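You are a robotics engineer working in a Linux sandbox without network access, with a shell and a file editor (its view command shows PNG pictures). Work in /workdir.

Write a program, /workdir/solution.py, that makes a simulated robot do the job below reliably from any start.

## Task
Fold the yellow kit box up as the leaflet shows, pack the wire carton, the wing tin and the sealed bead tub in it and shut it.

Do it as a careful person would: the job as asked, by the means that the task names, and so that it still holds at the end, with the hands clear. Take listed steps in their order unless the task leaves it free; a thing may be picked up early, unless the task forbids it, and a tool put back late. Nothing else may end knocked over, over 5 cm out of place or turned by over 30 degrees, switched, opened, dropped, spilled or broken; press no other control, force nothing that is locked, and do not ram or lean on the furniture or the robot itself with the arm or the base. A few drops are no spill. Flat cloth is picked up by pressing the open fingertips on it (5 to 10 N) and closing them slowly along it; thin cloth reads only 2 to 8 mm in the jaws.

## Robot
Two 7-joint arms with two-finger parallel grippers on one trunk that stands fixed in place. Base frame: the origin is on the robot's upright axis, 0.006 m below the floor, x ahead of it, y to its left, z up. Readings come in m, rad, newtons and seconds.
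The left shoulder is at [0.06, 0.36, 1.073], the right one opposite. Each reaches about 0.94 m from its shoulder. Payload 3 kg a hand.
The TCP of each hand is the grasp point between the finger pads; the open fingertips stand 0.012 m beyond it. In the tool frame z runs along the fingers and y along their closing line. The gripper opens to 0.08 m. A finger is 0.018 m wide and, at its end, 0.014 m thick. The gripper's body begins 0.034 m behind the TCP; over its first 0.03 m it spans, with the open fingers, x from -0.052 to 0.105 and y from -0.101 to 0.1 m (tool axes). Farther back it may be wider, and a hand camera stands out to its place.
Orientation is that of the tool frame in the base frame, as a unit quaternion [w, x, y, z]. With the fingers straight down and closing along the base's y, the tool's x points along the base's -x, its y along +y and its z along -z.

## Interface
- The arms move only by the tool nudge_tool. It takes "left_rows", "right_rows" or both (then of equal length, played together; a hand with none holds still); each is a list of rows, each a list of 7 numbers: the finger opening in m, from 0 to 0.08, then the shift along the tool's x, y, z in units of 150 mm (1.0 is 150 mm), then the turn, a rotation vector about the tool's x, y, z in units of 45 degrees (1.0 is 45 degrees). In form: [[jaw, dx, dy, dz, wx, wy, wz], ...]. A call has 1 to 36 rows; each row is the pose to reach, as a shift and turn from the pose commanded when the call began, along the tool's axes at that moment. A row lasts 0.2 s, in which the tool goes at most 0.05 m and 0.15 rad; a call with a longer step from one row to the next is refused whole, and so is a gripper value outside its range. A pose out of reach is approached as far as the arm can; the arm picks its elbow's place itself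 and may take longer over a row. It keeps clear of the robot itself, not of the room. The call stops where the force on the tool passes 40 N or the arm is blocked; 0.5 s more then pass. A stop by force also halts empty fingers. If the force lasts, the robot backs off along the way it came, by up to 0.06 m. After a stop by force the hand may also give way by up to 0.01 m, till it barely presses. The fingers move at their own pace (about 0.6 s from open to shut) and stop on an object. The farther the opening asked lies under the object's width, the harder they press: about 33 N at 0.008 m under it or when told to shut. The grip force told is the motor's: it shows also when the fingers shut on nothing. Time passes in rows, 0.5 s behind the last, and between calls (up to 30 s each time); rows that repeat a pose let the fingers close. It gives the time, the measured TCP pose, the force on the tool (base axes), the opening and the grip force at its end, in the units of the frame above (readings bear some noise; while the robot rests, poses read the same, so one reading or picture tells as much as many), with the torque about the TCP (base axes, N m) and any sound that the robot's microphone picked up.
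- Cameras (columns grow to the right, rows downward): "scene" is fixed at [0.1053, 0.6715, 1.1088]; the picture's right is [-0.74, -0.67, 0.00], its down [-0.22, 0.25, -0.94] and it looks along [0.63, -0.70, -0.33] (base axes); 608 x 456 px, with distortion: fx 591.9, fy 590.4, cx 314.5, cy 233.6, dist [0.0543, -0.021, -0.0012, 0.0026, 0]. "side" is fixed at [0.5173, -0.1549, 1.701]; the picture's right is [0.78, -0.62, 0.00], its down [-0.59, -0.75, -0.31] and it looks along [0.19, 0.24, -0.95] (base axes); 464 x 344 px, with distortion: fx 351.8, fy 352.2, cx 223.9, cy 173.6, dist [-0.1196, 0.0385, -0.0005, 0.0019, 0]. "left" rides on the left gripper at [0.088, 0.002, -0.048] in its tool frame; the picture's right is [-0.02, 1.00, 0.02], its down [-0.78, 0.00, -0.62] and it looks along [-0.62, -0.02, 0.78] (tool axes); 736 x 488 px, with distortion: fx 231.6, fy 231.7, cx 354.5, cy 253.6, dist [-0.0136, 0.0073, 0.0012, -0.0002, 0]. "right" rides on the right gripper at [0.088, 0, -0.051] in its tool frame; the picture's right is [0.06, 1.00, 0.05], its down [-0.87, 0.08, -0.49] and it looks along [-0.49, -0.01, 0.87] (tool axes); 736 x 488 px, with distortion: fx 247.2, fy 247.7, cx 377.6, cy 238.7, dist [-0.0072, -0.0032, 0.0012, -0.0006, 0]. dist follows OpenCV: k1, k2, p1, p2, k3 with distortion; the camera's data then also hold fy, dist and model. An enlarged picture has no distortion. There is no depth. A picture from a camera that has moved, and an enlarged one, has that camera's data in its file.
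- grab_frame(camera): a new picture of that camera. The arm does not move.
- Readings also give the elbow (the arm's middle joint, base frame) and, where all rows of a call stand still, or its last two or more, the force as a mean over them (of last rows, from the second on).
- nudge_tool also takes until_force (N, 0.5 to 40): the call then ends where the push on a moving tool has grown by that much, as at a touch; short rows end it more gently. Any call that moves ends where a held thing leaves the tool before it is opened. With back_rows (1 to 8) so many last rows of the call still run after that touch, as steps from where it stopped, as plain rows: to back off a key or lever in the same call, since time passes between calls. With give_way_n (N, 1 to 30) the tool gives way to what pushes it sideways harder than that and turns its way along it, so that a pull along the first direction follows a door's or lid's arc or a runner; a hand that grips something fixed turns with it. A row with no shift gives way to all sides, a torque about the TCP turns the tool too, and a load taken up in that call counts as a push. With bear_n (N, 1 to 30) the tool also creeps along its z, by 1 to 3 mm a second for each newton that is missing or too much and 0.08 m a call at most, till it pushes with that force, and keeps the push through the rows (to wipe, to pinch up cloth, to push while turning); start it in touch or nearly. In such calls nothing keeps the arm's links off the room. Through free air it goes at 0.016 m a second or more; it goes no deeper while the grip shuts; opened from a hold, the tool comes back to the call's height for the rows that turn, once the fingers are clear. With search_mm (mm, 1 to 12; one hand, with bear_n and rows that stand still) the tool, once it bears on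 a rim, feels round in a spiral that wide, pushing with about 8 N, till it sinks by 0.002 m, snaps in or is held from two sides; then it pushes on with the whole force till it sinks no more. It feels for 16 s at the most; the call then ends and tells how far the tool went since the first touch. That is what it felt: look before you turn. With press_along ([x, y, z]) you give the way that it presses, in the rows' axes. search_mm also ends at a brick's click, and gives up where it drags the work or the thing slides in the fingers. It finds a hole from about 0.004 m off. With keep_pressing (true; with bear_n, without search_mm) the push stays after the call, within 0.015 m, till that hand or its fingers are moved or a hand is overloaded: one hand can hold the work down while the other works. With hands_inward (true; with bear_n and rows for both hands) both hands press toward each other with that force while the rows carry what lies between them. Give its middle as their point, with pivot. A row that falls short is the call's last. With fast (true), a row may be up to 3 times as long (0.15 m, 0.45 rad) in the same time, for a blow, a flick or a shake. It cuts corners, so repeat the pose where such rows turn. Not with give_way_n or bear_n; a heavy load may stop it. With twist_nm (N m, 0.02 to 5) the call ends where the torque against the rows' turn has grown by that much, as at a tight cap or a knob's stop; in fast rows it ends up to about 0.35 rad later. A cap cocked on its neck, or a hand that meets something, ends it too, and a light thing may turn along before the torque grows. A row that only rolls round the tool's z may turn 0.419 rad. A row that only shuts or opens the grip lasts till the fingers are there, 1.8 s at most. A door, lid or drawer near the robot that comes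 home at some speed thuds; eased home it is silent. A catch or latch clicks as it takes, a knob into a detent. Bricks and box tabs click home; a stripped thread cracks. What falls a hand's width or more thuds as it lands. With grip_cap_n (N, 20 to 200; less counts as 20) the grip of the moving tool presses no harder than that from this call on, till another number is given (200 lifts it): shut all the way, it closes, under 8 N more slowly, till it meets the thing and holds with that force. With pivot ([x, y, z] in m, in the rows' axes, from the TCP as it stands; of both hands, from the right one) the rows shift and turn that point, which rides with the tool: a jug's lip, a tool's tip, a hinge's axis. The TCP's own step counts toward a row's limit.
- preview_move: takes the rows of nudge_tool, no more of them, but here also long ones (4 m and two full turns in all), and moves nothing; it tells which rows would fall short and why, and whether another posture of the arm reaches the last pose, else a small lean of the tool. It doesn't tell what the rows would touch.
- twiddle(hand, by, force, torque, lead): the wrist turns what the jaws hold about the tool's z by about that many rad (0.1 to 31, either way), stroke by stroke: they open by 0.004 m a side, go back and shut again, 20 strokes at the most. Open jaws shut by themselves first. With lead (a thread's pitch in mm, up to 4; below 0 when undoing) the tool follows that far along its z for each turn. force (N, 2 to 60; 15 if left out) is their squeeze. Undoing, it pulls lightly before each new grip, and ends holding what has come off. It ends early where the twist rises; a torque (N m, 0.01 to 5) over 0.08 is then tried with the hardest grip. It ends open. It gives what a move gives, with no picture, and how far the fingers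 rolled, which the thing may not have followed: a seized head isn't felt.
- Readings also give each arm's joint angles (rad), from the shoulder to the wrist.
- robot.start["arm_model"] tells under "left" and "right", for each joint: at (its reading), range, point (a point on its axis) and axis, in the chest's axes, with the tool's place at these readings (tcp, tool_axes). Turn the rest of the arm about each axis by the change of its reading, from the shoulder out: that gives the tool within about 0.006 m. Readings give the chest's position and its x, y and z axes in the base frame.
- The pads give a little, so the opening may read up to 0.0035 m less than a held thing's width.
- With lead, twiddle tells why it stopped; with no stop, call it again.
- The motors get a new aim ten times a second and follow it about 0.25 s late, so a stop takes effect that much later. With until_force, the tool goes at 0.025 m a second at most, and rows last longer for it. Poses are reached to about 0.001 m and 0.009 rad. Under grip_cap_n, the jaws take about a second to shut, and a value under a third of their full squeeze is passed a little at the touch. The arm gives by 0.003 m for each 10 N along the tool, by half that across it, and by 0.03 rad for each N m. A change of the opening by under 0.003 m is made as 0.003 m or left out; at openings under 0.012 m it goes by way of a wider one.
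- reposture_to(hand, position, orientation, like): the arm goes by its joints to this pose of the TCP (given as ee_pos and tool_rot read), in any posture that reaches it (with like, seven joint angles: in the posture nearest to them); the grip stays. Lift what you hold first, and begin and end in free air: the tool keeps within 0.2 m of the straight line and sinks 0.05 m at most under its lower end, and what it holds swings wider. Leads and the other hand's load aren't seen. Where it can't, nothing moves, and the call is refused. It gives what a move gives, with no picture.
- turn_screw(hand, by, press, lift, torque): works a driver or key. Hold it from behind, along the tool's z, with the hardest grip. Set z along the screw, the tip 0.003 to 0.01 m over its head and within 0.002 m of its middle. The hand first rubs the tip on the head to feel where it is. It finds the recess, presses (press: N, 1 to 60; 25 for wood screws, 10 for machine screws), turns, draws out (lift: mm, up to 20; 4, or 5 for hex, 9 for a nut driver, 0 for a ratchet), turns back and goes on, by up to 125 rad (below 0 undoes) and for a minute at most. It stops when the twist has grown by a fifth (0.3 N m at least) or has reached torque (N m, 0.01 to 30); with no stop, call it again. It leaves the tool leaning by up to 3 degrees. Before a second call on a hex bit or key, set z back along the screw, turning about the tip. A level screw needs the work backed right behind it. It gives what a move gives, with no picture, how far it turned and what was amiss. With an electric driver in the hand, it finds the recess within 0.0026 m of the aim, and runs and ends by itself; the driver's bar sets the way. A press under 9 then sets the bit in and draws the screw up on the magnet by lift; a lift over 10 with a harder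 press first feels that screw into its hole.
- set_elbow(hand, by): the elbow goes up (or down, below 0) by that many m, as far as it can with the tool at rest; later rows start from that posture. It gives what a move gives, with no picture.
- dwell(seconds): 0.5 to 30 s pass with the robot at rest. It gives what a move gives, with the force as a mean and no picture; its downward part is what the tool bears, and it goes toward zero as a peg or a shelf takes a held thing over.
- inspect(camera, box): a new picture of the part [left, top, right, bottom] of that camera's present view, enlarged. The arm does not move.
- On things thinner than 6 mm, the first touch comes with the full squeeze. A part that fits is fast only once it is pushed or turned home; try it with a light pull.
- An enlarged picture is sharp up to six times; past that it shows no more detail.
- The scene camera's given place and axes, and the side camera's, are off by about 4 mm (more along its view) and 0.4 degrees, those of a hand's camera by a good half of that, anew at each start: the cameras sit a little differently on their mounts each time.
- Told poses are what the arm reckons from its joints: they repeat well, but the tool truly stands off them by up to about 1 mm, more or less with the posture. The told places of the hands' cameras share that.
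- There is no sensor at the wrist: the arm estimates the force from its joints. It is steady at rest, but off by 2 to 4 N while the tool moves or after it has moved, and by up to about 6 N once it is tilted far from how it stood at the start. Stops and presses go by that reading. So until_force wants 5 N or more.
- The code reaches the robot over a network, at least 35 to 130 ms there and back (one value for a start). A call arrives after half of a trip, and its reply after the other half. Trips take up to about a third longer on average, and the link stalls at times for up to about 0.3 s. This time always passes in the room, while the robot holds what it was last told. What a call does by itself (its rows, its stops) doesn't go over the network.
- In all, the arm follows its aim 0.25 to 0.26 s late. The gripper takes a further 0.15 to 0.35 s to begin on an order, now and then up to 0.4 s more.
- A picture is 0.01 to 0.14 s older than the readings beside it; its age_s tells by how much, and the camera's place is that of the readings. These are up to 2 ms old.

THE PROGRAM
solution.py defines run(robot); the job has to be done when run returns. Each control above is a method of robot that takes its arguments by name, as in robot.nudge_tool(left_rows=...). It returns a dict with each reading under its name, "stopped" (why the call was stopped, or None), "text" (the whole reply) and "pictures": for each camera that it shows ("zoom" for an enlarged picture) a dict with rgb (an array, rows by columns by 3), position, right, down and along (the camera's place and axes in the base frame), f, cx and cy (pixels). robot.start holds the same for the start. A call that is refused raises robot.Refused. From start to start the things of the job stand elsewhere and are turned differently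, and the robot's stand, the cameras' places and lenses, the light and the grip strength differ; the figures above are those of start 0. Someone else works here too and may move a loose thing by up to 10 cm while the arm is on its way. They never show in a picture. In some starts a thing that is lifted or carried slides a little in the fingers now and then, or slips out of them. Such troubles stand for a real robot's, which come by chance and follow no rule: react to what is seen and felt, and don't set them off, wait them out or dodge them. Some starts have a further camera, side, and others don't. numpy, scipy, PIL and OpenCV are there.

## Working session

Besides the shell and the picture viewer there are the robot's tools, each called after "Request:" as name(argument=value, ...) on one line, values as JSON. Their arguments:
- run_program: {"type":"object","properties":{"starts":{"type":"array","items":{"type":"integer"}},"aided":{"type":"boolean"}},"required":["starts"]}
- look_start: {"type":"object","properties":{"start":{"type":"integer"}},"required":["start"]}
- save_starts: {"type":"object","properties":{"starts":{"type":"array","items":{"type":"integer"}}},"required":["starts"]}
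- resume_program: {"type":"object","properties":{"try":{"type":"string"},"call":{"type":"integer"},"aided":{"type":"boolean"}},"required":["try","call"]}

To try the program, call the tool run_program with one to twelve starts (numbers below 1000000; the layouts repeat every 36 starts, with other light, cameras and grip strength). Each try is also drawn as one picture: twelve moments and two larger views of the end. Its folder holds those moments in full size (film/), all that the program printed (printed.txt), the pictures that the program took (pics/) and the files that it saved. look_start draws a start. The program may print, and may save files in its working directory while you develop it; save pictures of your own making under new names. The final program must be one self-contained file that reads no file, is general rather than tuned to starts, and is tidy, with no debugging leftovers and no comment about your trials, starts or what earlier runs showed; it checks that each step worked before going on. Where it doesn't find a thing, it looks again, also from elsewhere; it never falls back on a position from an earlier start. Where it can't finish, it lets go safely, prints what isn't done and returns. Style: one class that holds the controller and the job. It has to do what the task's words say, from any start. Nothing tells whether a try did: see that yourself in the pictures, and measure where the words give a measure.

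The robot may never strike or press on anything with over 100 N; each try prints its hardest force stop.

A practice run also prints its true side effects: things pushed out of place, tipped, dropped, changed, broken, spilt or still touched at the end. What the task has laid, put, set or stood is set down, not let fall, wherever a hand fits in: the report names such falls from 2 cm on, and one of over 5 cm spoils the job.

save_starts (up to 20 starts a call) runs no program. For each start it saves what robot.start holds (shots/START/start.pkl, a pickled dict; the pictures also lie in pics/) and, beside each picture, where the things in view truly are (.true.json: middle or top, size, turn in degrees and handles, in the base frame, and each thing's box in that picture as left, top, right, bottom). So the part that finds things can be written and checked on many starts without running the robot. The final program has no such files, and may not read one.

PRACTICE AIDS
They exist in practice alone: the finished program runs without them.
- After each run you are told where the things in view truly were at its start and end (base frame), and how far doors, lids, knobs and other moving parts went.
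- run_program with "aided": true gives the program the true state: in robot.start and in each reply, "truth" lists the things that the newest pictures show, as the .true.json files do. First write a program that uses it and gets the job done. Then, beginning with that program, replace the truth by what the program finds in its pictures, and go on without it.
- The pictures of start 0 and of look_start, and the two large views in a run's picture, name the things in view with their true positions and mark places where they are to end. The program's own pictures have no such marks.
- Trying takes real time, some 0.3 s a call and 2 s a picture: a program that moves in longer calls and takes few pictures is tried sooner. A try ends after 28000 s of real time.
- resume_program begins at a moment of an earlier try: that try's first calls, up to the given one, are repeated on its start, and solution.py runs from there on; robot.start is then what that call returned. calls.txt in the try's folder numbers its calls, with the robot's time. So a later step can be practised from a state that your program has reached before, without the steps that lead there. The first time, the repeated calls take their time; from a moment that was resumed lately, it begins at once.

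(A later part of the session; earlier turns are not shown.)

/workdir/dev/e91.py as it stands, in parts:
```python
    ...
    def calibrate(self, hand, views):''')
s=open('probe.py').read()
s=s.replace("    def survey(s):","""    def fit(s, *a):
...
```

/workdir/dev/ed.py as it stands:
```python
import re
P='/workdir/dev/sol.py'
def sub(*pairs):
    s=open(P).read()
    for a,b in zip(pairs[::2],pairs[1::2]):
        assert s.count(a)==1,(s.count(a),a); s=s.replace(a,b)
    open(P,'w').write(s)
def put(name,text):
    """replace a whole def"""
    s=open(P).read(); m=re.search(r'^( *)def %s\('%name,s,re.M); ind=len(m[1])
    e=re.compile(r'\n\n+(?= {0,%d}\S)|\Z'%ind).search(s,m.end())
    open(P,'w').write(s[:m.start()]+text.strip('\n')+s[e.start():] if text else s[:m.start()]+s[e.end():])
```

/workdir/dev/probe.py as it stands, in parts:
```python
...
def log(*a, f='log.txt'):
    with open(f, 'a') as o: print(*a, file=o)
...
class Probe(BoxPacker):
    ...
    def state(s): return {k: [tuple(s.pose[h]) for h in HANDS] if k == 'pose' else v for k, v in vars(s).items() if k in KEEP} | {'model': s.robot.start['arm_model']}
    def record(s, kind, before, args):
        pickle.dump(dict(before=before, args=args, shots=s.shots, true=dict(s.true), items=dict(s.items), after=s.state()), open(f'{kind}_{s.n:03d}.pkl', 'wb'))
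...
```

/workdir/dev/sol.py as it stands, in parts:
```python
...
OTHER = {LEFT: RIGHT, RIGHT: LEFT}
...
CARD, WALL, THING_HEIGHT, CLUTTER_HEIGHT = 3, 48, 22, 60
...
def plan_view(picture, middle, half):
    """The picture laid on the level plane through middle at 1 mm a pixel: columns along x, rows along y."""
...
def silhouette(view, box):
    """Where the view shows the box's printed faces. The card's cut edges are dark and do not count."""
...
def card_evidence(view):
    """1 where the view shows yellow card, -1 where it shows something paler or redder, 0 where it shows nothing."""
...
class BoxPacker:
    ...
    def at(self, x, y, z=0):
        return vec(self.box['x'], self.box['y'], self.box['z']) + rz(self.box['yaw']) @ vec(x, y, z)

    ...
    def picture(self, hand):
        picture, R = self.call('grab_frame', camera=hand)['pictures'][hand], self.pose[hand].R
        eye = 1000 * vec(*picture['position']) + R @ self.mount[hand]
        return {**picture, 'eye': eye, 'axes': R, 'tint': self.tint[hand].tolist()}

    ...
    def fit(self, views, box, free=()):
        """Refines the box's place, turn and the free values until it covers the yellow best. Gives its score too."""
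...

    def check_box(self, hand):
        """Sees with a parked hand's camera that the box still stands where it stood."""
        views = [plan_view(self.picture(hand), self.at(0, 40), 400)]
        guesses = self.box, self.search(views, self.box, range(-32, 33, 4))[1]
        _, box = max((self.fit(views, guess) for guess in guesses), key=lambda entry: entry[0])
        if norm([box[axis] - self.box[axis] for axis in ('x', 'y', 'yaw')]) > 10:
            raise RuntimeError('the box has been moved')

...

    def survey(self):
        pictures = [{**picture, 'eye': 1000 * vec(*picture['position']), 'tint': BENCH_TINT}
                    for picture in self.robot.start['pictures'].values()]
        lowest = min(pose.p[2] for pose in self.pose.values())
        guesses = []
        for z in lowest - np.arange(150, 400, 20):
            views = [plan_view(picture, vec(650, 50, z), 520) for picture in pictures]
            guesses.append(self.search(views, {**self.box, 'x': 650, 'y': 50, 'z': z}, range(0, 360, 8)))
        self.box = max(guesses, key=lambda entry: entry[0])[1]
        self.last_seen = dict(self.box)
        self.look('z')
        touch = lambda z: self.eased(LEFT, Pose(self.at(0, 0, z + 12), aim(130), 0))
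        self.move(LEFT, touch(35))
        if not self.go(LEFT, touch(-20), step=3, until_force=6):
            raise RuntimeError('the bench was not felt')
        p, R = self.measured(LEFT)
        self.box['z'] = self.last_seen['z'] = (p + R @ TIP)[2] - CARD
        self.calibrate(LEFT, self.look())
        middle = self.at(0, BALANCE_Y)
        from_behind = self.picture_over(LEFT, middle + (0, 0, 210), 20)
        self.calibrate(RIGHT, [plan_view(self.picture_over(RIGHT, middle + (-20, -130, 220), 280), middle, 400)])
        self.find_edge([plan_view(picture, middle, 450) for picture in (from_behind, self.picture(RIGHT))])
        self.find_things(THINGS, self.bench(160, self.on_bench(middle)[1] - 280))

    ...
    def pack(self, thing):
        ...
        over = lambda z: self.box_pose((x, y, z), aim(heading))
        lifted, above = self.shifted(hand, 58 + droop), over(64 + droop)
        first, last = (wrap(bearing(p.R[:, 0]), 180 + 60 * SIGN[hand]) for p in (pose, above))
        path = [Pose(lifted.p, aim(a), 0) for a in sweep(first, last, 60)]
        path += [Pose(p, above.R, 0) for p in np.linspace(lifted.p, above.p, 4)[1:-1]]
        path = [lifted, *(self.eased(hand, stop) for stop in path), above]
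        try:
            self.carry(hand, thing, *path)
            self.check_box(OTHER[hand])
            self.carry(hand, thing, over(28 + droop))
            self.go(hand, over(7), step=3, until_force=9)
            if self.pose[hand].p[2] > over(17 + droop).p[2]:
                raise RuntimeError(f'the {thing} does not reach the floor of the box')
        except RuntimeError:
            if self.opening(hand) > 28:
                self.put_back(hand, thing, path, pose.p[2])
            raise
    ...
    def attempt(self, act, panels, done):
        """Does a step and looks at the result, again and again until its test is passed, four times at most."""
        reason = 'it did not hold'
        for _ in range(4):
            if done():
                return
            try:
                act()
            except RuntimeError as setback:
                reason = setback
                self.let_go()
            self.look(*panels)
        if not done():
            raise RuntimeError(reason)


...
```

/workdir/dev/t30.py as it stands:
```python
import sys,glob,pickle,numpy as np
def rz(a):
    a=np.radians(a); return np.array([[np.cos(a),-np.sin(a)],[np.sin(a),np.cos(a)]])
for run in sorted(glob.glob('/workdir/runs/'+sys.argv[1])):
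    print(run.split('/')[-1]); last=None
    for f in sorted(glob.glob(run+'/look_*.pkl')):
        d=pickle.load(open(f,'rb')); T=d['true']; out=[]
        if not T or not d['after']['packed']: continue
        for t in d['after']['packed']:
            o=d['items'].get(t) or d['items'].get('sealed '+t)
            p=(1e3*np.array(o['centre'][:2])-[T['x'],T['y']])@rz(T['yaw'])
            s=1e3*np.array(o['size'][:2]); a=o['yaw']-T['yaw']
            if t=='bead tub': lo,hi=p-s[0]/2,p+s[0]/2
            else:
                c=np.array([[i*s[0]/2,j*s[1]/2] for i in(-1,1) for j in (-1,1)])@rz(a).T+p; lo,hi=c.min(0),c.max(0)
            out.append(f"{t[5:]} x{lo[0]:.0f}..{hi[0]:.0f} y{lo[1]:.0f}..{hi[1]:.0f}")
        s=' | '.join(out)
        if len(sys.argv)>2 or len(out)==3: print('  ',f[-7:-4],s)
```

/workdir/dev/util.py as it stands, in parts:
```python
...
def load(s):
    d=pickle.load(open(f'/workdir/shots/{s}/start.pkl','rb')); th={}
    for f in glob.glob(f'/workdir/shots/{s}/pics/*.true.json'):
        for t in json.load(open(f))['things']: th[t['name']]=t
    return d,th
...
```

```bash
cd /workdir/dev && python3 - <<'E'
from ed import *
put('check_box','''
    def check_box(self):
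        """Sees with both hands' cameras, as they stand, that no other place fits the box much better than its last."""
        views = [plan_view(self.picture(hand), self.at(0, 0, WALL), 150) for hand in HANDS]
        cover = sum(card_evidence(view)[silhouette(view, self.box) > 0].sum() for view in views)
        if self.fit(views, self.box)[0] > cover + 5000:
            raise RuntimeError('the box has been moved')
''')
sub("self.check_box(OTHER[hand])","self.check_box()",
'''again and again until its test is passed, four times at most."""
        reason = 'it did not hold'
        for _ in range(4):''','''again and again until its test is passed, five times at most."""
        reason = 'it did not hold'
        for _ in range(5):''')
s=open('probe.py').read()
a=s.index("    def check_box"); b=s.index("    def survey")
s=s[:a]+'''    def check_box(s):
        s.shots = []
        try: super().check_box()
        finally:
            s.record('near', s.state(), 'x'); b = s.fits[-1][1]
            log(f' {s.n} near', *[f'{b[a] - s.box[a]:.1f}' for a in ('x', 'y', 'yaw')])
'''+s[b:]
open('probe.py','w').write(s)
E
cat > t52.py <<'E'
import pickle,sys,glob
from sol import *
out=[]
for f in sorted(glob.glob(f'/workdir/runs/{sys.argv[1]}/near_*.pkl')):
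    d=pickle.load(open(f,'rb')); b=BoxPacker.__new__(BoxPacker); vars(b).update(d['after'])
    pics=[{**s,'rgb':cv2.imdecode(s['png'],1)} for s in d['shots']]
    views=[plan_view(p,b.at(0,0,WALL),150) for p in pics]
    g=b.fit(views,b.box)[0]-sum(card_evidence(v)[silhouette(v,b.box)>0].sum() for v in views)
    b.picture=lambda h: pics.pop()
    try: b.check_box(); out.append(f'{g:.0f}')
    except RuntimeError: out.append(f'ALARM:{f[14:-4]}:{g:.0f}')
print(*out)
E
python3 t52.py '094*'; awk 'length>120' sol.py; cp sol.py sol_095.py; cd ..; dev/B; ls runs | sed 's/.*start//' | sort -n | uniq | tr '\n' ' '
```

```text
174 158 146 10 ALARM:094_start29/near_578:40476 -266 342 139 239 841 660 136 40 62 -106 54 197 197 28 16 88 1208 482 -195 593 212 -121 -130
0 1 2 3 4 5 6 7 8 9 10 11 12 13 14 15 16 17 18 19 20 21 22 23 24 25 26 27 28 29 37 39 42 44 46 47 48 49 50 51 52 53 54 55 56 57 60 62 65 90 144 146 148 149 151 153 181 183 186 188 196 199 217 218 225 227 229 234 252 255 257 260 262 264 266 269 
```

Request:
run_program(starts=[29,26,58,59,61,63,64,92], aided=true)

```text
start 29: the program ran to its end; ended at 1442 s after 742 calls; force stops 0; side effects: none; picture: runs/095_start29/film.png
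truly, at the start (base frame, m): yellow kit box middle [0.7, 0.217, 0.746], turned 25.0 degrees; wire carton middle [0.655, -0.063, 0.753], turned -158.0 degrees; yellow kit box inside top [0.699, 0.218, 0.747], turned 25.0 degrees; wing tin middle [0.864, 0.025, 0.753], turned -157.0 degrees; sealed bead tub middle [0.858, -0.059, 0.755], turned -18.0 degrees; round punch middle [0.65, -0.146, 0.774], turned -87.0 degrees; round punch middle [0.696, -0.144, 0.774], turned -87.0 degrees; round punch middle [0.743, -0.142, 0.774], turned -87.0 degrees; round punch middle [0.789, -0.139, 0.774], turned -87.0 degrees; punch stand middle [0.766, -0.141, 0.752], turned -87.0 degrees; round punch middle [0.836, -0.137, 0.774], turned -87.0 degrees; yellow kit box left back ear middle [0.57, 0.26, 0.746], turned to 0.0 degrees (shut 90.0, open 0.0); yellow kit box left lid wing middle [0.54, 0.348, 0.746], turned to 0.0 degrees (shut 90.0, open 0.0); guide plate middle [0.674, -0.335, 0.752], turned -93.0 degrees; yellow kit box back wall middle [0.66, 0.302, 0.746], turned to -0.0 degrees (shut 90.0, open 0.0); yellow kit box lid middle [0.622, 0.383, 0.746], turned to -0.0 degrees (shut 90.0, open 0.0)
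truly, at the end (base frame, m): yellow kit box middle [0.656, 0.131, 0.746], turned 61.0 degrees; yellow kit box inside top [0.655, 0.132, 0.747], turned 61.0 degrees; yellow kit box right back ear middle [0.621, 0.21, 0.768], turned to 89.6 degrees (shut 90.0, open 0.0); round punch middle [0.65, -0.146, 0.774], turned -87.0 degrees; yellow kit box back wall middle [0.593, 0.167, 0.768], turned to 87.3 degrees (shut 90.0, open 0.0); guide plate middle [0.674, -0.335, 0.752], turned -93.0 degrees; yellow kit box right lid wing middle [0.686, 0.195, 0.772], turned to 95.9 degrees (shut 90.0, open 0.0); yellow kit box right side middle [0.694, 0.199, 0.768], turned to 89.3 degrees (shut 90.0, open 0.0); round punch middle [0.696, -0.144, 0.774], turned -87.0 degrees; yellow kit box lid middle [0.65, 0.135, 0.789], turned to 93.8 degrees (shut 90.0, open 0.0); round punch middle [0.743, -0.142, 0.774], turned -87.0 degrees; punch stand middle [0.766, -0.141, 0.752], turned -87.0 degrees; round punch middle [0.789, -0.139, 0.774], turned -87.0 degrees; cutter die middle [0.785, -0.358, 0.77], turned -80.0 degrees; yellow kit box left side middle [0.619, 0.065, 0.768], turned to 91.4 degrees (shut 90.0, open 0.0); yellow kit box wall top middle [0.716, 0.098, 0.791], turned to 82.0 degrees (shut 90.0, open 0.0)
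truly, parts that move: yellow kit box left back ear turns from 90 (shut) to 0 (open) degrees: 0 at the start, 0 to 157 on the way, 89.4 at the end; yellow kit box left lid wing turns from 90 (shut) to 0 (open) degrees: 0 at the start, -0.7 to 166.2 on the way, 98.9 at the end; yellow kit box back wall turns from 90 (shut) to 0 (open) degrees: -0 at the start, -1.4 to 90.7 on the way, 87.3 at the end; yellow kit box lid turns from 90 (shut) to 0 (open) degrees: -0 at the start, -2.4 to 93.8 on the way, 93.8 at the end; yellow kit box left side turns from 90 (shut) to 0 (open) degrees: 0 at the start, 0 to 119.6 on the way, 91.4 at the end; yellow kit box right side turns from 90 (shut) to 0 (open) degrees: -0 at the start, -0 to 134.1 on the way, 89.3 at the end; yellow kit box right back ear turns from 90 (shut) to 0 (open) degrees: 0 at the start, 0 to 161.4 on the way, 89.6 at the end; yellow kit box front wall turns from 90 (shut) to 0 (open) degrees: -0 at the start, -0 to 91.1 on the way, 89.4 at the end

start 26: the program ran to its end; ended at 1350 s after 696 calls; force stops 0; side effects: none; picture: runs/095_start26/film.png
truly, at the start (base frame, m): yellow kit box middle [0.731, 0.209, 0.748], turned 3.0 degrees; wire carton middle [0.688, -0.078, 0.755], turned 152.0 degrees; yellow kit box inside top [0.731, 0.211, 0.749], turned 3.0 degrees; wing tin middle [0.587, -0.03, 0.755], turned 94.0 degrees; sealed bead tub middle [0.844, -0.078, 0.755], turned -48.0 degrees; round punch middle [0.654, -0.151, 0.775], turned -93.0 degrees; guide plate middle [0.647, -0.336, 0.753], turned -91.0 degrees; round punch middle [0.61, -0.149, 0.775], turned -93.0 degrees; round punch middle [0.698, -0.154, 0.775], turned -93.0 degrees; cutter die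 middle [0.736, -0.324, 0.772], turned -92.0 degrees; round punch middle [0.743, -0.156, 0.775], turned -93.0 degrees; punch stand middle [0.72, -0.155, 0.754], turned -93.0 degrees; round punch middle [0.787, -0.158, 0.775], turned -93.0 degrees; can strip middle [0.823, -0.328, 0.759], turned -87.0 degrees; round punch middle [0.831, -0.16, 0.775], turned -93.0 degrees; strip rest middle [0.823, -0.328, 0.752], turned -87.0 degrees
truly, at the end (base frame, m): yellow kit box middle [0.628, 0.118, 0.748], turned 61.0 degrees; yellow kit box inside top [0.626, 0.119, 0.749], turned 61.0 degrees; round punch middle [0.61, -0.149, 0.775], turned -93.0 degrees; yellow kit box back wall middle [0.564, 0.154, 0.77], turned to 87.2 degrees (shut 90.0, open 0.0); guide plate middle [0.647, -0.336, 0.753], turned -91.0 degrees; round punch middle [0.654, -0.151, 0.775], turned -93.0 degrees; yellow kit box right lid wing middle [0.659, 0.182, 0.775], turned to 95.0 degrees (shut 90.0, open 0.0); yellow kit box right side middle [0.665, 0.185, 0.77], turned to 89.2 degrees (shut 90.0, open 0.0); yellow kit box lid middle [0.622, 0.122, 0.792], turned to 93.3 degrees (shut 90.0, open 0.0); round punch middle [0.698, -0.154, 0.775], turned -93.0 degrees; cutter die middle [0.736, -0.324, 0.772], turned -92.0 degrees; round punch middle [0.743, -0.156, 0.775], turned -93.0 degrees; punch stand middle [0.72, -0.155, 0.754], turned -93.0 degrees; yellow kit box left lid wing middle [0.59, 0.059, 0.775], turned to 94.7 degrees (shut 90.0, open 0.0); yellow kit box wall top middle [0.688, 0.085, 0.793], turned to 81.4 degrees (shut 90.0, open 0.0); round punch middle [0.787, -0.158, 0.775], turned -93.0 degrees
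truly, parts that move: yellow kit box left side turns from 90 (shut) to 0 (open) degrees: -0 at the start, -0 to 119.8 on the way, 89.9 at the end; yellow kit box left back ear turns from 90 (shut) to 0 (open) degrees: 0 at the start, 0 to 156.7 on the way, 89.4 at the end; yellow kit box left front ear turns from 90 (shut) to 0 (open) degrees: -0 at the start, -0 to 145.1 on the way, 89.6 at the end; yellow kit box back wall turns from 90 (shut) to 0 (open) degrees: -0 at the start, -1.5 to 90.7 on the way, 87.2 at the end; yellow kit box right side turns from 90 (shut) to 0 (open) degrees: -0 at the start, -0 to 133.8 on the way, 89.2 at the end; yellow kit box right back ear turns from 90 (shut) to 0 (open) degrees: 0 at the start, 0 to 160.3 on the way, 89.5 at the end; yellow kit box front wall turns from 90 (shut) to 0 (open) degrees: -0 at the start, -0.1 to 91 on the way, 89.4 at the end; yellow kit box lid turns from 90 (shut) to 0 (open) degrees: 0 at the start, -2.5 to 93.3 on the way, 93.3 at the end

start 58: the program ran to its end; ended at 1334 s after 667 calls; force stops 0; side effects: none; picture: runs/095_start58/film.png
truly, at the start (base frame, m): yellow kit box middle [0.687, 0.16, 0.75], turned 26.0 degrees; wire carton middle [0.744, -0.146, 0.757], turned -175.0 degrees; yellow kit box inside top [0.686, 0.161, 0.752], turned 26.0 degrees; wing tin middle [0.619, -0.157, 0.757], turned 131.0 degrees; sealed bead tub middle [0.826, -0.065, 0.759], turned -20.0 degrees; round punch middle [0.644, -0.259, 0.778], turned -72.0 degrees; round punch middle [0.687, -0.245, 0.778], turned -72.0 degrees; yellow kit box left back ear middle [0.557, 0.201, 0.75], turned to 0.0 degrees (shut 90.0, open 0.0); yellow kit box left lid wing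 middle [0.526, 0.289, 0.75], turned to 0.0 degrees (shut 90.0, open 0.0); yellow kit box left side middle [0.598, 0.117, 0.75], turned to -0.0 degrees (shut 90.0, open 0.0); round punch middle [0.731, -0.231, 0.778], turned -72.0 degrees; yellow kit box back wall middle [0.646, 0.245, 0.75], turned to -0.0 degrees (shut 90.0, open 0.0); yellow kit box lid middle [0.608, 0.325, 0.75], turned to -0.0 degrees (shut 90.0, open 0.0); punch stand middle [0.752, -0.223, 0.757], turned -72.0 degrees; round punch middle [0.774, -0.216, 0.778], turned -72.0 degrees; yellow kit box left front ear middle [0.64, 0.029, 0.75], turned to -0.0 degrees (shut 90.0, open 0.0)
truly, at the end (base frame, m): yellow kit box middle [0.615, 0.044, 0.75], turned 61.0 degrees; yellow kit box inside top [0.614, 0.045, 0.752], turned 61.0 degrees; round punch middle [0.644, -0.259, 0.778], turned -72.0 degrees; yellow kit box right back ear middle [0.58, 0.122, 0.773], turned to 89.5 degrees (shut 90.0, open 0.0); round punch middle [0.687, -0.245, 0.778], turned -72.0 degrees; yellow kit box back wall middle [0.552, 0.079, 0.773], turned to 87.3 degrees (shut 90.0, open 0.0); yellow kit box right lid wing middle [0.646, 0.108, 0.777], turned to 95.0 degrees (shut 90.0, open 0.0); yellow kit box right side middle [0.653, 0.111, 0.773], turned to 89.3 degrees (shut 90.0, open 0.0); round punch middle [0.731, -0.231, 0.778], turned -72.0 degrees; guide plate middle [0.671, -0.459, 0.756], turned -95.0 degrees; yellow kit box lid middle [0.609, 0.048, 0.794], turned to 93.8 degrees (shut 90.0, open 0.0); round punch middle [0.774, -0.216, 0.778], turned -72.0 degrees; punch stand middle [0.752, -0.223, 0.757], turned -72.0 degrees; yellow kit box left side middle [0.578, -0.023, 0.773], turned to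 90.6 degrees (shut 90.0, open 0.0); cutter die middle [0.786, -0.431, 0.773], turned -81.0 degrees; round punch middle [0.817, -0.202, 0.778], turned -72.0 degrees
truly, parts that move: yellow kit box left back ear turns from 90 (shut) to 0 (open) degrees: 0 at the start, 0 to 156.9 on the way, 89.4 at the end; yellow kit box left lid wing turns from 90 (shut) to 0 (open) degrees: 0 at the start, -1.4 to 164.8 on the way, 98 at the end; yellow kit box left side turns from 90 (shut) to 0 (open) degrees: -0 at the start, -0 to 120.5 on the way, 90.6 at the end; yellow kit box back wall turns from 90 (shut) to 0 (open) degrees: -0 at the start, -1.4 to 90.7 on the way, 87.3 at the end; yellow kit box lid turns from 90 (shut) to 0 (open) degrees: -0 at the start, -2.5 to 93.8 on the way, 93.8 at the end; yellow kit box left front ear turns from 90 (shut) to 0 (open) degrees: -0 at the start, -0 to 145.1 on the way, 89.6 at the end; yellow kit box right side turns from 90 (shut) to 0 (open) degrees: -0 at the start, -0 to 134.5 on the way, 89.3 at the end; yellow kit box right back ear turns from 90 (shut) to 0 (open) degrees: 0 at the start, 0 to 160.5 on the way, 89.5 at the end

start 59: the program ran to its end; ended at 1198 s after 608 calls; force stops 0; side effects: none; picture: runs/095_start59/film.png
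truly, at the start (base frame, m): yellow kit box middle [0.654, 0.136, 0.738], turned 21.0 degrees; wire carton middle [0.658, -0.082, 0.746], turned -34.0 degrees; yellow kit box inside top [0.653, 0.137, 0.739], turned 21.0 degrees; wing tin middle [0.778, -0.056, 0.744], turned 113.0 degrees; sealed bead tub middle [0.537, -0.113, 0.746], turned -127.0 degrees; yellow kit box lid middle [0.587, 0.306, 0.738], turned to -0.0 degrees (shut 90.0, open 0.0); yellow kit box back wall middle [0.62, 0.224, 0.738], turned to -0.0 degrees (shut 90.0, open 0.0); yellow kit box left lid wing middle [0.503, 0.277, 0.738], turned to 0.0 degrees (shut 90.0, open 0.0); yellow kit box left back ear middle [0.528, 0.187, 0.738], turned to 0.0 degrees (shut 90.0, open 0.0); yellow kit box right lid wing middle [0.669, 0.342, 0.738], turned to 0.0 degrees (shut 90.0, open 0.0); yellow kit box right back ear middle [0.712, 0.259, 0.738], turned to 0.0 degrees (shut 90.0, open 0.0); yellow kit box lid flap middle [0.556, 0.385, 0.738], turned to 0.0 degrees (shut 90.0, open 0.0); round punch middle [0.636, -0.216, 0.769], turned -88.0 degrees; round punch middle [0.587, -0.217, 0.769], turned -88.0 degrees; round punch middle [0.686, -0.214, 0.769], turned -88.0 degrees; round punch middle [0.537, -0.219, 0.769], turned -88.0 degrees
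truly, at the end (base frame, m): yellow kit box middle [0.618, 0.068, 0.738], turned 61.0 degrees; yellow kit box inside top [0.616, 0.069, 0.739], turned 61.0 degrees; round punch middle [0.537, -0.219, 0.769], turned -88.0 degrees; round punch middle [0.587, -0.217, 0.769], turned -88.0 degrees; round punch middle [0.636, -0.216, 0.769], turned -88.0 degrees; guide plate middle [0.546, -0.399, 0.743], turned -81.0 degrees; round punch middle [0.686, -0.214, 0.769], turned -88.0 degrees; punch stand middle [0.661, -0.215, 0.745], turned -88.0 degrees; yellow kit box back wall middle [0.554, 0.103, 0.76], turned to 87.3 degrees (shut 90.0, open 0.0); yellow kit box right lid wing middle [0.648, 0.133, 0.765], turned to 94.0 degrees (shut 90.0, open 0.0); yellow kit box right side middle [0.655, 0.136, 0.76], turned to 89.3 degrees (shut 90.0, open 0.0); cutter die middle [0.68, -0.403, 0.761], turned -82.0 degrees; round punch middle [0.735, -0.212, 0.769], turned -88.0 degrees; yellow kit box lid middle [0.612, 0.072, 0.782], turned to 93.6 degrees (shut 90.0, open 0.0); round punch middle [0.785, -0.211, 0.769], turned -88.0 degrees; yellow kit box left side middle [0.581, 0.001, 0.76], turned to 90.1 degrees (shut 90.0, open 0.0)
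truly, parts that move: yellow kit box lid turns from 90 (shut) to 0 (open) degrees: -0 at the start, -2.6 to 93.6 on the way, 93.6 at the end; yellow kit box back wall turns from 90 (shut) to 0 (open) degrees: -0 at the start, -1.2 to 90.6 on the way, 87.3 at the end; yellow kit box left lid wing turns from 90 (shut) to 0 (open) degrees: 0 at the start, -1.4 to 163.5 on the way, 93.9 at the end; yellow kit box left back ear turns from 90 (shut) to 0 (open) degrees: 0 at the start, 0 to 155.7 on the way, 89.4 at the end; yellow kit box right lid wing turns from 90 (shut) to 0 (open) degrees: 0 at the start, 0 to 160 on the way, 94 at the end; yellow kit box right back ear turns from 90 (shut) to 0 (open) degrees: 0 at the start, -0.2 to 159.3 on the way, 89.4 at the end; yellow kit box lid flap turns from 90 (shut) to 0 (open) degrees: 0 at the start, -2.5 to 91.4 on the way, 86 at the end; yellow kit box left side turns from 90 (shut) to 0 (open) degrees: 0 at the start, 0 to 119.9 on the way, 90.1 at the end

start 61: the program ran to its end; ended at 1191 s after 576 calls; force stops 0; side effects: none; picture: runs/095_start61/film.png
truly, at the start (base frame, m): yellow kit box middle [0.682, 0.119, 0.748], turned 18.0 degrees; wire carton middle [0.679, -0.152, 0.755], turned -79.0 degrees; yellow kit box inside top [0.682, 0.12, 0.749], turned 18.0 degrees; wing tin middle [0.605, -0.179, 0.754], turned -175.0 degrees; sealed bead tub middle [0.831, -0.129, 0.757], turned -50.0 degrees; yellow kit box lid middle [0.624, 0.293, 0.748], turned to 0.0 degrees (shut 90.0, open 0.0); yellow kit box left lid wing middle [0.539, 0.267, 0.748], turned to 0.0 degrees (shut 90.0, open 0.0); yellow kit box lid flap middle [0.598, 0.373, 0.748], turned to 0.0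 degrees (shut 90.0, open 0.0); yellow kit box back wall middle [0.652, 0.208, 0.748], turned to -0.0 degrees (shut 90.0, open 0.0); yellow kit box left back ear middle [0.559, 0.176, 0.748], turned to 0.0 degrees (shut 90.0, open 0.0); yellow kit box right lid wing middle [0.708, 0.323, 0.748], turned to 0.0 degrees (shut 90.0, open 0.0); yellow kit box right back ear middle [0.746, 0.239, 0.748], turned to 0.0 degrees (shut 90.0, open 0.0); yellow kit box left side middle [0.588, 0.087, 0.748], turned to -0.0 degrees (shut 90.0, open 0.0); round punch middle [0.594, -0.291, 0.777], turned -76.0 degrees; round punch middle [0.64, -0.279, 0.777], turned -76.0 degrees; yellow kit box right side middle [0.776, 0.15, 0.748], turned to -0.0 degrees (shut 90.0, open 0.0)
truly, at the end (base frame, m): yellow kit box middle [0.617, 0.021, 0.748], turned 61.0 degrees; yellow kit box inside top [0.616, 0.022, 0.749], turned 61.0 degrees; round punch middle [0.594, -0.291, 0.777], turned -76.0 degrees; round punch middle [0.64, -0.279, 0.777], turned -76.0 degrees; round punch middle [0.685, -0.268, 0.777], turned -76.0 degrees; yellow kit box right back ear middle [0.583, 0.1, 0.77], turned to 89.5 degrees (shut 90.0, open 0.0); guide plate middle [0.608, -0.471, 0.754], turned -78.0 degrees; round punch middle [0.731, -0.256, 0.777], turned -76.0 degrees; yellow kit box back wall middle [0.554, 0.057, 0.77], turned to 87.3 degrees (shut 90.0, open 0.0); punch stand middle [0.708, -0.262, 0.754], turned -76.0 degrees; yellow kit box right lid wing middle [0.648, 0.085, 0.775], turned to 95.1 degrees (shut 90.0, open 0.0); yellow kit box right side middle [0.655, 0.088, 0.77], turned to 89.3 degrees (shut 90.0, open 0.0); cutter die middle [0.711, -0.444, 0.77], turned -92.0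 degrees; yellow kit box lid middle [0.611, 0.025, 0.792], turned to 93.6 degrees (shut 90.0, open 0.0); round punch middle [0.777, -0.244, 0.777], turned -76.0 degrees; yellow kit box left side middle [0.58, -0.045, 0.77], turned to 90.4 degrees (shut 90.0, open 0.0)
truly, parts that move: yellow kit box lid turns from 90 (shut) to 0 (open) degrees: 0 at the start, -2.5 to 93.6 on the way, 93.6 at the end; yellow kit box left lid wing turns from 90 (shut) to 0 (open) degrees: 0 at the start, -1 to 164.7 on the way, 95.1 at the end; yellow kit box lid flap turns from 90 (shut) to 0 (open) degrees: 0 at the start, -2.7 to 91.4 on the way, 86 at the end; yellow kit box back wall turns from 90 (shut) to 0 (open) degrees: -0 at the start, -1.3 to 90.7 on the way, 87.3 at the end; yellow kit box left back ear turns from 90 (shut) to 0 (open) degrees: 0 at the start, 0 to 157.9 on the way, 89.4 at the end; yellow kit box right lid wing turns from 90 (shut) to 0 (open) degrees: 0 at the start, 0 to 161.3 on the way, 95.1 at the end; yellow kit box right back ear turns from 90 (shut) to 0 (open) degrees: 0 at the start, -1 to 161.3 on the way, 89.5 at the end; yellow kit box left side turns from 90 (shut) to 0 (open) degrees: -0 at the start, -0 to 120.7 on the way, 90.4 at the end

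start 63: the program ran to its end; ended at 1184 s after 587 calls; force stops 0; side effects: none; picture: runs/095_start63/film.png
truly, at the start (base frame, m): yellow kit box middle [0.68, 0.085, 0.736], turned -1.0 degrees; wire carton middle [0.802, -0.17, 0.744], turned -59.0 degrees; yellow kit box inside top [0.68, 0.086, 0.738], turned -1.0 degrees; wing tin middle [0.737, -0.168, 0.743], turned -73.0 degrees; sealed bead tub middle [0.553, -0.159, 0.745], turned 22.0 degrees; round punch middle [0.636, -0.254, 0.763], turned -89.0 degrees; yellow kit box left back ear middle [0.582, 0.18, 0.736], turned to 0.0 degrees (shut 90.0, open 0.0); yellow kit box left side middle [0.581, 0.086, 0.736], turned to -0.0 degrees (shut 90.0, open 0.0); yellow kit box left lid wing middle [0.593, 0.272, 0.736], turned to 0.0 degrees (shut 90.0, open 0.0); yellow kit box back wall middle [0.681, 0.179, 0.736], turned to -0.0 degrees (shut 90.0, open 0.0); round punch middle [0.678, -0.253, 0.763], turned -89.0 degrees; yellow kit box lid middle [0.682, 0.268, 0.736], turned to 0.0 degrees (shut 90.0, open 0.0); guide plate middle [0.656, -0.419, 0.742], turned -108.0 degrees; yellow kit box left front ear middle [0.579, -0.011, 0.736], turned to -0.0 degrees (shut 90.0, open 0.0); round punch middle [0.721, -0.252, 0.763], turned -89.0 degrees; yellow kit box lid flap middle [0.683, 0.352, 0.736], turned to 0.0 degrees (shut 90.0, open 0.0)
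truly, at the end (base frame, m): yellow kit box middle [0.62, 0.02, 0.736], turned 61.0 degrees; yellow kit box inside top [0.618, 0.02, 0.738], turned 61.0 degrees; round punch middle [0.636, -0.254, 0.763], turned -89.0 degrees; round punch middle [0.678, -0.253, 0.763], turned -89.0 degrees; yellow kit box right back ear middle [0.585, 0.098, 0.759], turned to 89.5 degrees (shut 90.0, open 0.0); guide plate middle [0.656, -0.419, 0.742], turned -108.0 degrees; round punch middle [0.721, -0.252, 0.763], turned -89.0 degrees; yellow kit box back wall middle [0.556, 0.055, 0.759], turned to 87.3 degrees (shut 90.0, open 0.0); yellow kit box right lid wing middle [0.65, 0.083, 0.763], turned to 96.6 degrees (shut 90.0, open 0.0); yellow kit box right side middle [0.657, 0.086, 0.759], turned to 89.5 degrees (shut 90.0, open 0.0); round punch middle [0.763, -0.252, 0.763], turned -89.0 degrees; punch stand middle [0.742, -0.252, 0.742], turned -89.0 degrees; yellow kit box lid middle [0.613, 0.023, 0.78], turned to 94.3 degrees (shut 90.0, open 0.0); yellow kit box left side middle [0.582, -0.047, 0.759], turned to 91.5 degrees (shut 90.0, open 0.0); cutter die middle [0.753, -0.456, 0.76], turned -97.0 degrees; round punch middle [0.806, -0.251, 0.763], turned -89.0 degrees
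truly, parts that move: yellow kit box left back ear turns from 90 (shut) to 0 (open) degrees: 0 at the start, 0 to 156.9 on the way, 89.5 at the end; yellow kit box left side turns from 90 (shut) to 0 (open) degrees: -0 at the start, -0 to 120.4 on the way, 91.5 at the end; yellow kit box left lid wing turns from 90 (shut) to 0 (open) degrees: 0 at the start, -1.1 to 164.9 on the way, 98.2 at the end; yellow kit box back wall turns from 90 (shut) to 0 (open) degrees: -0 at the start, -1.3 to 90.7 on the way, 87.3 at the end; yellow kit box lid turns from 90 (shut) to 0 (open) degrees: 0 at the start, -2.5 to 94.3 on the way, 94.3 at the end; yellow kit box left front ear turns from 90 (shut) to 0 (open) degrees: -0 at the start, -0 to 146.7 on the way, 89.6 at the end; yellow kit box lid flap turns from 90 (shut) to 0 (open) degrees: 0 at the start, -2.4 to 91.4 on the way, 85.3 at the end; yellow kit box right side turns from 90 (shut) to 0 (open) degrees: -0 at the start, -0 to 134.4 on the way, 89.5 at the end

start 64: the program ran to its end; ended at 1211 s after 591 calls; force stops 0; side effects: none; picture: runs/095_start64/film.png
truly, at the start (base frame, m): yellow kit box middle [0.697, 0.12, 0.749], turned 31.0 degrees; wire carton middle [0.579, -0.126, 0.757], turned 96.0 degrees; yellow kit box inside top [0.696, 0.122, 0.751], turned 31.0 degrees; wing tin middle [0.771, -0.07, 0.757], turned 95.0 degrees; sealed bead tub middle [0.674, -0.064, 0.759], turned 91.0 degrees; yellow kit box lid middle [0.604, 0.278, 0.749], turned to 0.0 degrees (shut 90.0, open 0.0); yellow kit box lid flap middle [0.561, 0.35, 0.749], turned to 0.0 degrees (shut 90.0, open 0.0); yellow kit box left lid wing middle [0.526, 0.235, 0.749], turned to 0.0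 degrees (shut 90.0, open 0.0); yellow kit box right lid wing middle [0.679, 0.325, 0.749], turned to 0.0 degrees (shut 90.0, open 0.0); yellow kit box back wall middle [0.649, 0.201, 0.749], turned to -0.0 degrees (shut 90.0, open 0.0); yellow kit box left back ear middle [0.564, 0.15, 0.749], turned to 0.0 degrees (shut 90.0, open 0.0); yellow kit box right back ear middle [0.734, 0.251, 0.749], turned to 0.0 degrees (shut 90.0, open 0.0); round punch middle [0.616, -0.225, 0.777], turned -98.0 degrees; yellow kit box left side middle [0.612, 0.069, 0.749], turned to -0.0 degrees (shut 90.0, open 0.0); round punch middle [0.661, -0.231, 0.777], turned -98.0 degrees; yellow kit box right side middle [0.783, 0.171, 0.749], turned to -0.0 degrees (shut 90.0, open 0.0)
truly, at the end (base frame, m): yellow kit box middle [0.618, 0.039, 0.749], turned 61.0 degrees; yellow kit box inside top [0.616, 0.04, 0.751], turned 61.0 degrees; round punch middle [0.616, -0.225, 0.777], turned -98.0 degrees; round punch middle [0.661, -0.231, 0.777], turned -98.0 degrees; guide plate middle [0.606, -0.431, 0.755], turned -79.0 degrees; round punch middle [0.705, -0.237, 0.777], turned -98.0 degrees; yellow kit box back wall middle [0.554, 0.074, 0.772], turned to 87.3 degrees (shut 90.0, open 0.0); yellow kit box right lid wing middle [0.648, 0.103, 0.775], turned to 93.9 degrees (shut 90.0, open 0.0); yellow kit box right side middle [0.655, 0.106, 0.772], turned to 89.5 degrees (shut 90.0, open 0.0); round punch middle [0.749, -0.243, 0.777], turned -98.0 degrees; punch stand middle [0.727, -0.24, 0.756], turned -98.0 degrees; yellow kit box lid middle [0.612, 0.043, 0.792], turned to 94.6 degrees (shut 90.0, open 0.0); cutter die middle [0.737, -0.445, 0.773], turned -81.0 degrees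; yellow kit box left side middle [0.581, -0.027, 0.772], turned to 91.0 degrees (shut 90.0, open 0.0); round punch middle [0.793, -0.249, 0.777], turned -98.0 degrees; yellow kit box wall top middle [0.678, 0.006, 0.795], turned to 84.7 degrees (shut 90.0, open 0.0)
truly, parts that move: yellow kit box lid turns from 90 (shut) to 0 (open) degrees: 0 at the start, -2.5 to 94.6 on the way, 94.6 at the end; yellow kit box lid flap turns from 90 (shut) to 0 (open) degrees: 0 at the start, -2.5 to 91.4 on the way, 85 at the end; yellow kit box left lid wing turns from 90 (shut) to 0 (open) degrees: 0 at the start, -0.2 to 165 on the way, 98.1 at the end; yellow kit box right lid wing turns from 90 (shut) to 0 (open) degrees: 0 at the start, -0.5 to 160.7 on the way, 93.9 at the end; yellow kit box back wall turns from 90 (shut) to 0 (open) degrees: -0 at the start, -1.3 to 90.7 on the way, 87.3 at the end; yellow kit box left back ear turns from 90 (shut) to 0 (open) degrees: 0 at the start, 0 to 157.9 on the way, 89.4 at the end; yellow kit box right back ear turns from 90 (shut) to 0 (open) degrees: 0 at the start, -0.4 to 160.4 on the way, 89.5 at the end; yellow kit box left side turns from 90 (shut) to 0 (open) degrees: -0 at the start, -0 to 119.8 on the way, 91 at the end

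start 92: the program ran to its end; ended at 1259 s after 631 calls; force stops 0; side effects: none; picture: runs/095_start92/film.png
truly, at the start (base frame, m): yellow kit box middle [0.647, 0.256, 0.74], turned 35.0 degrees; wire carton middle [0.694, 0.042, 0.747], turned 101.0 degrees; yellow kit box inside top [0.646, 0.258, 0.742], turned 35.0 degrees; wing tin middle [0.818, 0.086, 0.747], turned -169.0 degrees; sealed bead tub middle [0.564, 0.011, 0.748], turned 125.0 degrees; round punch middle [0.593, -0.058, 0.767], turned -88.0 degrees; round punch middle [0.636, -0.057, 0.767], turned -88.0 degrees; round punch middle [0.68, -0.056, 0.767], turned -88.0 degrees; guide plate middle [0.601, -0.263, 0.745], turned -80.0 degrees; round punch middle [0.724, -0.055, 0.767], turned -88.0 degrees; cutter die middle [0.721, -0.264, 0.764], turned -96.0 degrees; punch stand middle [0.702, -0.055, 0.746], turned -88.0 degrees; round punch middle [0.767, -0.054, 0.767], turned -88.0 degrees; yellow kit box back wall middle [0.593, 0.334, 0.74], turned to -0.0 degrees (shut 90.0, open 0.0); yellow kit box left back ear middle [0.512, 0.277, 0.74], turned to 0.0 degrees (shut 90.0, open 0.0); round punch middle [0.811, -0.052, 0.767], turned -88.0 degrees
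truly, at the end (base frame, m): yellow kit box middle [0.617, 0.213, 0.74], turned 61.0 degrees; yellow kit box inside top [0.616, 0.214, 0.742], turned 61.0 degrees; yellow kit box back wall middle [0.554, 0.248, 0.763], turned to 87.3 degrees (shut 90.0, open 0.0); yellow kit box right lid wing middle [0.647, 0.277, 0.767], turned to 95.6 degrees (shut 90.0, open 0.0); yellow kit box right side middle [0.654, 0.281, 0.763], turned to 89.3 degrees (shut 90.0, open 0.0); guide plate middle [0.601, -0.263, 0.745], turned -80.0 degrees; yellow kit box lid middle [0.611, 0.217, 0.784], turned to 93.7 degrees (shut 90.0, open 0.0); round punch middle [0.593, -0.058, 0.767], turned -88.0 degrees; round punch middle [0.636, -0.057, 0.767], turned -88.0 degrees; yellow kit box left lid wing middle [0.579, 0.154, 0.767], turned to 96.8 degrees (shut 90.0, open 0.0); cutter die middle [0.721, -0.264, 0.764], turned -96.0 degrees; round punch middle [0.68, -0.056, 0.767], turned -88.0 degrees; yellow kit box wall top middle [0.677, 0.18, 0.786], turned to 81.5 degrees (shut 90.0, open 0.0); yellow kit box left side middle [0.58, 0.146, 0.763], turned to 90.1 degrees (shut 90.0, open 0.0); yellow kit box lid flap middle [0.67, 0.184, 0.765], turned to 85.9 degrees (shut 90.0, open 0.0); yellow kit box inner wall middle [0.674, 0.182, 0.764], turned to 97.5 degrees (shut 90.0, open 0.0)
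truly, parts that move: yellow kit box back wall turns from 90 (shut) to 0 (open) degrees: -0 at the start, -1.5 to 90.7 on the way, 87.3 at the end; yellow kit box left back ear turns from 90 (shut) to 0 (open) degrees: 0 at the start, 0 to 157.3 on the way, 89.4 at the end; yellow kit box lid turns from 90 (shut) to 0 (open) degrees: -0 at the start, -2.2 to 93.7 on the way, 93.7 at the end; yellow kit box left side turns from 90 (shut) to 0 (open) degrees: 0 at the start, 0 to 119.9 on the way, 90.1 at the end; yellow kit box left lid wing turns from 90 (shut) to 0 (open) degrees: 0 at the start, -1.6 to 162.7 on the way, 96.8 at the end; yellow kit box right back ear turns from 90 (shut) to 0 (open) degrees: 0 at the start, 0 to 159.2 on the way, 89.5 at the end; yellow kit box right side turns from 90 (shut) to 0 (open) degrees: -0 at the start, -0 to 133.9 on the way, 89.3 at the end; yellow kit box front wall turns from 90 (shut) to 0 (open) degrees: -0 at the start, -0.2 to 91 on the way, 89.4 at the end
```

```bash
cd /workdir; for r in runs/095_*; do echo $r; grep -E "SETBACK|near|crease the|lw=" $r/log.txt | cut -c1-150; done; cd dev; python3 t52.py '095*'; python3 t30.py '095*' | cut -c1-200
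```

```text
runs/095_start26
 SETBACK 361 ['pack:974', 'carry:948'] the right hand has no proper grip: its jaws are 0.0 mm apart
 398 near 0.5 2.0 0.8
 438 near -3.0 1.0 -0.8
 541 near -3.0 4.0 0.8
 629 look 635,45,65 err 0.2 -0.8 -0.3 ba=40/41 fl=46/46 lw=96/96 rw=96/96
== 629 t=1210 crease the wings past square
 689 look 628,118,61 err 0.5 0.2 0.0 li=96/93 fl=86/86 lw=96/95 rw=96/95
  x=628 y=118 z=746 ya=61 le=90 lbe=89 lfe=90 ba=87 ri=89 rbe=90 fr=89 li=93 to=81 lw=95 rfe=90 in=98 rw=95 fl=86
runs/095_start29
 346 near 0.0 0.0 1.2
 439 near 8.0 74.5 -15.2
 SETBACK 444 ['pack:975', 'check_box:1176'] the box has been moved
 497 near 1.0 -1.0 -0.2
 587 near 0.0 2.5 0.0
 675 look 667,57,64 err -0.7 0.6 -0.8 ba=40/40 fl=45/46 lw=98/100 rw=97/97
== 675 t=1300 crease the wings past square
 735 look 655,132,61 err -1.2 1.1 -0.2 li=97/94 fl=86/86 lw=98/99 rw=97/96
  x=656 y=131 z=744 ya=61 lbe=89 lw=99 ba=87 li=94 le=91 ri=89 rbe=90 fr=89 to=82 rfe=90 lfe=90 rw=96 in=97 fl=86
runs/095_start58
 SETBACK 362 ['pack:974', 'carry:948'] the right hand has no proper grip: its jaws are 0.0 mm apart
 412 near -1.5 -2.0 0.4
 472 near -2.0 -1.0 -0.8
 513 near 2.5 1.0 0.4
 600 look 628,38,64 err -0.1 -0.8 -0.8 ba=40/41 fl=44/46 lw=96/99 rw=97/96
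== 600 t=1190 crease the wings past square
 660 look 615,43,60 err -0.1 -1.3 -0.6 li=92/94 fl=86/86 lw=96/98 rw=97/95
  x=615 y=44 z=749 ya=61 lbe=89 lw=98 le=91 ba=87 li=94 lfe=90 ri=89 rbe=90 fr=89 to=84 rfe=90 rw=95 in=96 fl=86
runs/095_start59
 353 near -3.0 1.0 0.0
 396 near -3.0 1.0 0.0
 453 near -1.0 2.0 -0.4
 541 look 628,27,65 err 0.2 -0.2 0.2 ba=40/41 fl=48/46 lw=94/95 rw=94/95
== 541 t=1060 crease the wings past square
 601 look 618,68,62 err -0.3 0.3 0.6 li=103/94 fl=86/86 lw=94/94 rw=94/94
  x=618 y=68 z=736 ya=61 li=94 ba=87 lw=94 lbe=89 rw=94 rbe=89 fl=86 le=90 ri=89 fr=89 to=82 lfe=90 rfe=90 in=97
runs/095_start61
 356 near -3.0 0.0 0.8
 400 near 0.0 -1.5 -0.2
 440 near 1.0 0.5 0.8
 509 look 630,43,65 err -1.0 -0.5 -0.4 ba=42/41 fl=45/45 lw=96/96 rw=97/96
== 509 t=1046 crease the wings past square
 569 look 617,21,61 err -0.0 -0.3 -0.4 li=108/94 fl=86/86 lw=96/95 rw=103/95
  x=617 y=21 z=746 ya=61 li=94 lw=95 fl=86 ba=87 lbe=89 rw=95 rbe=90 le=90 ri=89 fr=89 to=82 lfe=90 rfe=90 in=97
runs/095_start63
 355 near -3.0 0.0 0.8
 399 near -2.5 -2.0 -0.8
 452 near -0.5 0.5 0.2
 520 look 629,28,64 err -0.8 0.2 0.0 ba=40/40 fl=45/46 lw=98/99 rw=97/98
== 520 t=1040 crease the wings past square
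 580 look 619,20,60 err -0.8 0.2 -0.6 li=106/94 fl=86/85 lw=98/98 rw=100/97
  x=620 y=20 z=735 ya=61 lbe=90 le=92 lw=98 ba=87 li=94 lfe=90 fl=85 ri=90 rbe=90 fr=89 to=84 rfe=90 rw=97 in=96
runs/095_start64
 354 near -6.0 4.0 2.0
 395 near -0.5 2.0 -0.4
 436 near -1.0 3.0 0.8
 524 look 630,41,66 err 1.1 0.5 0.1 ba=40/41 fl=45/45 lw=94/99 rw=92/95
== 524 t=1068 crease the wings past square
 584 look 619,39,61 err 0.6 0.5 0.3 li=94/95 fl=86/85 lw=94/98 rw=92/94
  x=618 y=39 z=748 ya=61 li=95 fl=85 lw=98 rw=94 ba=87 lbe=89 rbe=90 le=91 ri=90 fr=89 to=85 rfe=90 lfe=90 in=94
runs/095_start92
 378 near -1.0 -1.0 1.6
 420 near 0.0 -1.5 -0.8
 477 near -1.0 1.0 1.2
 564 look 629,139,65 err -0.7 -0.7 0.2 ba=40/40 fl=46/46 lw=99/98 rw=97/97
== 564 t=1118 crease the wings past square
 624 look 616,213,61 err -0.7 0.3 0.4 li=92/94 fl=86/86 lw=99/97 rw=97/96
  x=617 y=213 z=739 ya=61 ba=87 lbe=89 li=94 le=90 lw=97 rbe=90 ri=89 fr=89 to=82 rw=96 rfe=90 lfe=90 in=98 fl=86
302 199 547 40 ALARM:095_start29/near_439:40494 -37 129 335 199 447 452 366 307 103 25 -37 379 464 -115 1772 349 491 228 6 101
095_start26
   560 carton x0..44 y12..56 | tin x-7..44 y-43..-6 | tub x-52..-8 y-24..20
   581 carton x1..44 y12..55 | tin x-7..45 y-44..-7 | tub x-51..-7 y-26..18
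   629 carton x-1..43 y9..53 | tin x-9..42 y-49..-13 | tub x-52..-8 y-31..13
   645 carton x-2..42 y9..53 | tin x-7..44 y-49..-13 | tub x-52..-8 y-32..12
   689 carton x-2..43 y9..53 | tin x-7..45 y-50..-13 | tub x-50..-6 y-33..11
095_start29
   606 carton x-5..43 y11..59 | tin x-5..43 y-38..-5 | tub x-53..-12 y-21..20
   627 carton x-5..43 y11..59 | tin x-5..43 y-37..-3 | tub x-54..-13 y-20..21
   675 carton x-7..43 y6..55 | tin x-7..41 y-42..-8 | tub x-54..-13 y-25..16
   691 carton x-7..41 y6..55 | tin x-8..41 y-42..-8 | tub x-53..-12 y-25..16
   735 carton x-6..43 y6..55 | tin x-5..43 y-42..-9 | tub x-53..-12 y-26..15
095_start58
   532 carton x-3..44 y13..60 | tin x8..44 y-40..11 | tub x-47..-3 y-21..23
   553 carton x-3..44 y14..61 | tin x9..44 y-40..11 | tub x-47..-3 y-21..23
   600 carton x-5..43 y9..57 | tin x4..41 y-44..8 | tub x-48..-4 y-24..20
   616 carton x-5..42 y10..57 | tin x6..43 y-44..8 | tub x-48..-4 y-25..19
   660 carton x-5..43 y10..57 | tin x7..43 y-44..8 | tub x-47..-3 y-26..18
095_start59
   472 carton x-6..44 y8..58 | tin x-9..45 y-44..-7 | tub x-53..-13 y-22..18
   493 carton x-6..44 y8..58 | tin x-10..44 y-44..-7 | tub x-55..-15 y-21..19
   541 carton x-7..44 y3..54 | tin x-12..43 y-50..-12 | tub x-53..-13 y-27..13
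   557 carton x-6..45 y3..54 | tin x-11..43 y-50..-12 | tub x-53..-13 y-28..12
   601 carton x-7..44 y3..54 | tin x-10..44 y-49..-12 | tub x-52..-12 y-28..12
095_start61
   459 carton x-1..43 y14..59 | tin x-4..46 y-41..-6 | tub x-48..-4 y-22..22
   509 carton x-3..42 y12..57 | tin x-6..45 y-44..-8 | tub x-48..-4 y-28..16
   525 carton x-3..42 y12..58 | tin x-4..47 y-44..-8 | tub x-47..-3 y-28..16
   569 carton x-3..43 y11..57 | tin x-3..48 y-46..-10 | tub x-46..-2 y-30..14
095_start63
   471 carton x-4..43 y12..58 | tin x10..45 y-41..10 | tub x-51..-6 y-23..22
   520 carton x-6..42 y7..55 | tin x7..43 y-45..7 | tub x-52..-7 y-27..18
   536 carton x-6..42 y7..55 | tin x5..42 y-45..7 | tub x-51..-6 y-27..18
   580 carton x-6..42 y7..56 | tin x7..42 y-45..6 | tub x-50..-5 y-28..17
095_start64
   455 carton x-2..44 y11..57 | tin x-8..42 y-41..-6 | tub x-51..-12 y-20..19
   476 carton x-3..44 y11..58 | tin x-8..42 y-42..-7 | tub x-50..-11 y-21..18
   524 carton x-2..44 y9..55 | tin x-9..42 y-45..-9 | tub x-50..-11 y-23..16
   540 carton x-3..44 y9..56 | tin x-8..42 y-44..-8 | tub x-50..-11 y-23..16
   584 carton x-3..43 y10..56 | tin x-9..42 y-44..-8 | tub x-50..-11 y-25..14
095_start92
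   496 carton x-1..44 y12..57 | tin x9..46 y-42..12 | tub x-52..-9 y-22..21
   517 carton x-1..44 y12..57 | tin x9..46 y-41..13 | tub x-51..-8 y-22..21
   564 carton x-4..43 y8..54 | tin x4..43 y-47..9 | tub x-53..-10 y-25..18
   580 carton x-2..44 y8..55 | tin x5..44 y-46..9 | tub x-52..-9 y-25..18
   624 carton x-2..45 y8..55 | tin x6..44 y-47..8 | tub x-52..-9 y-27..16
```

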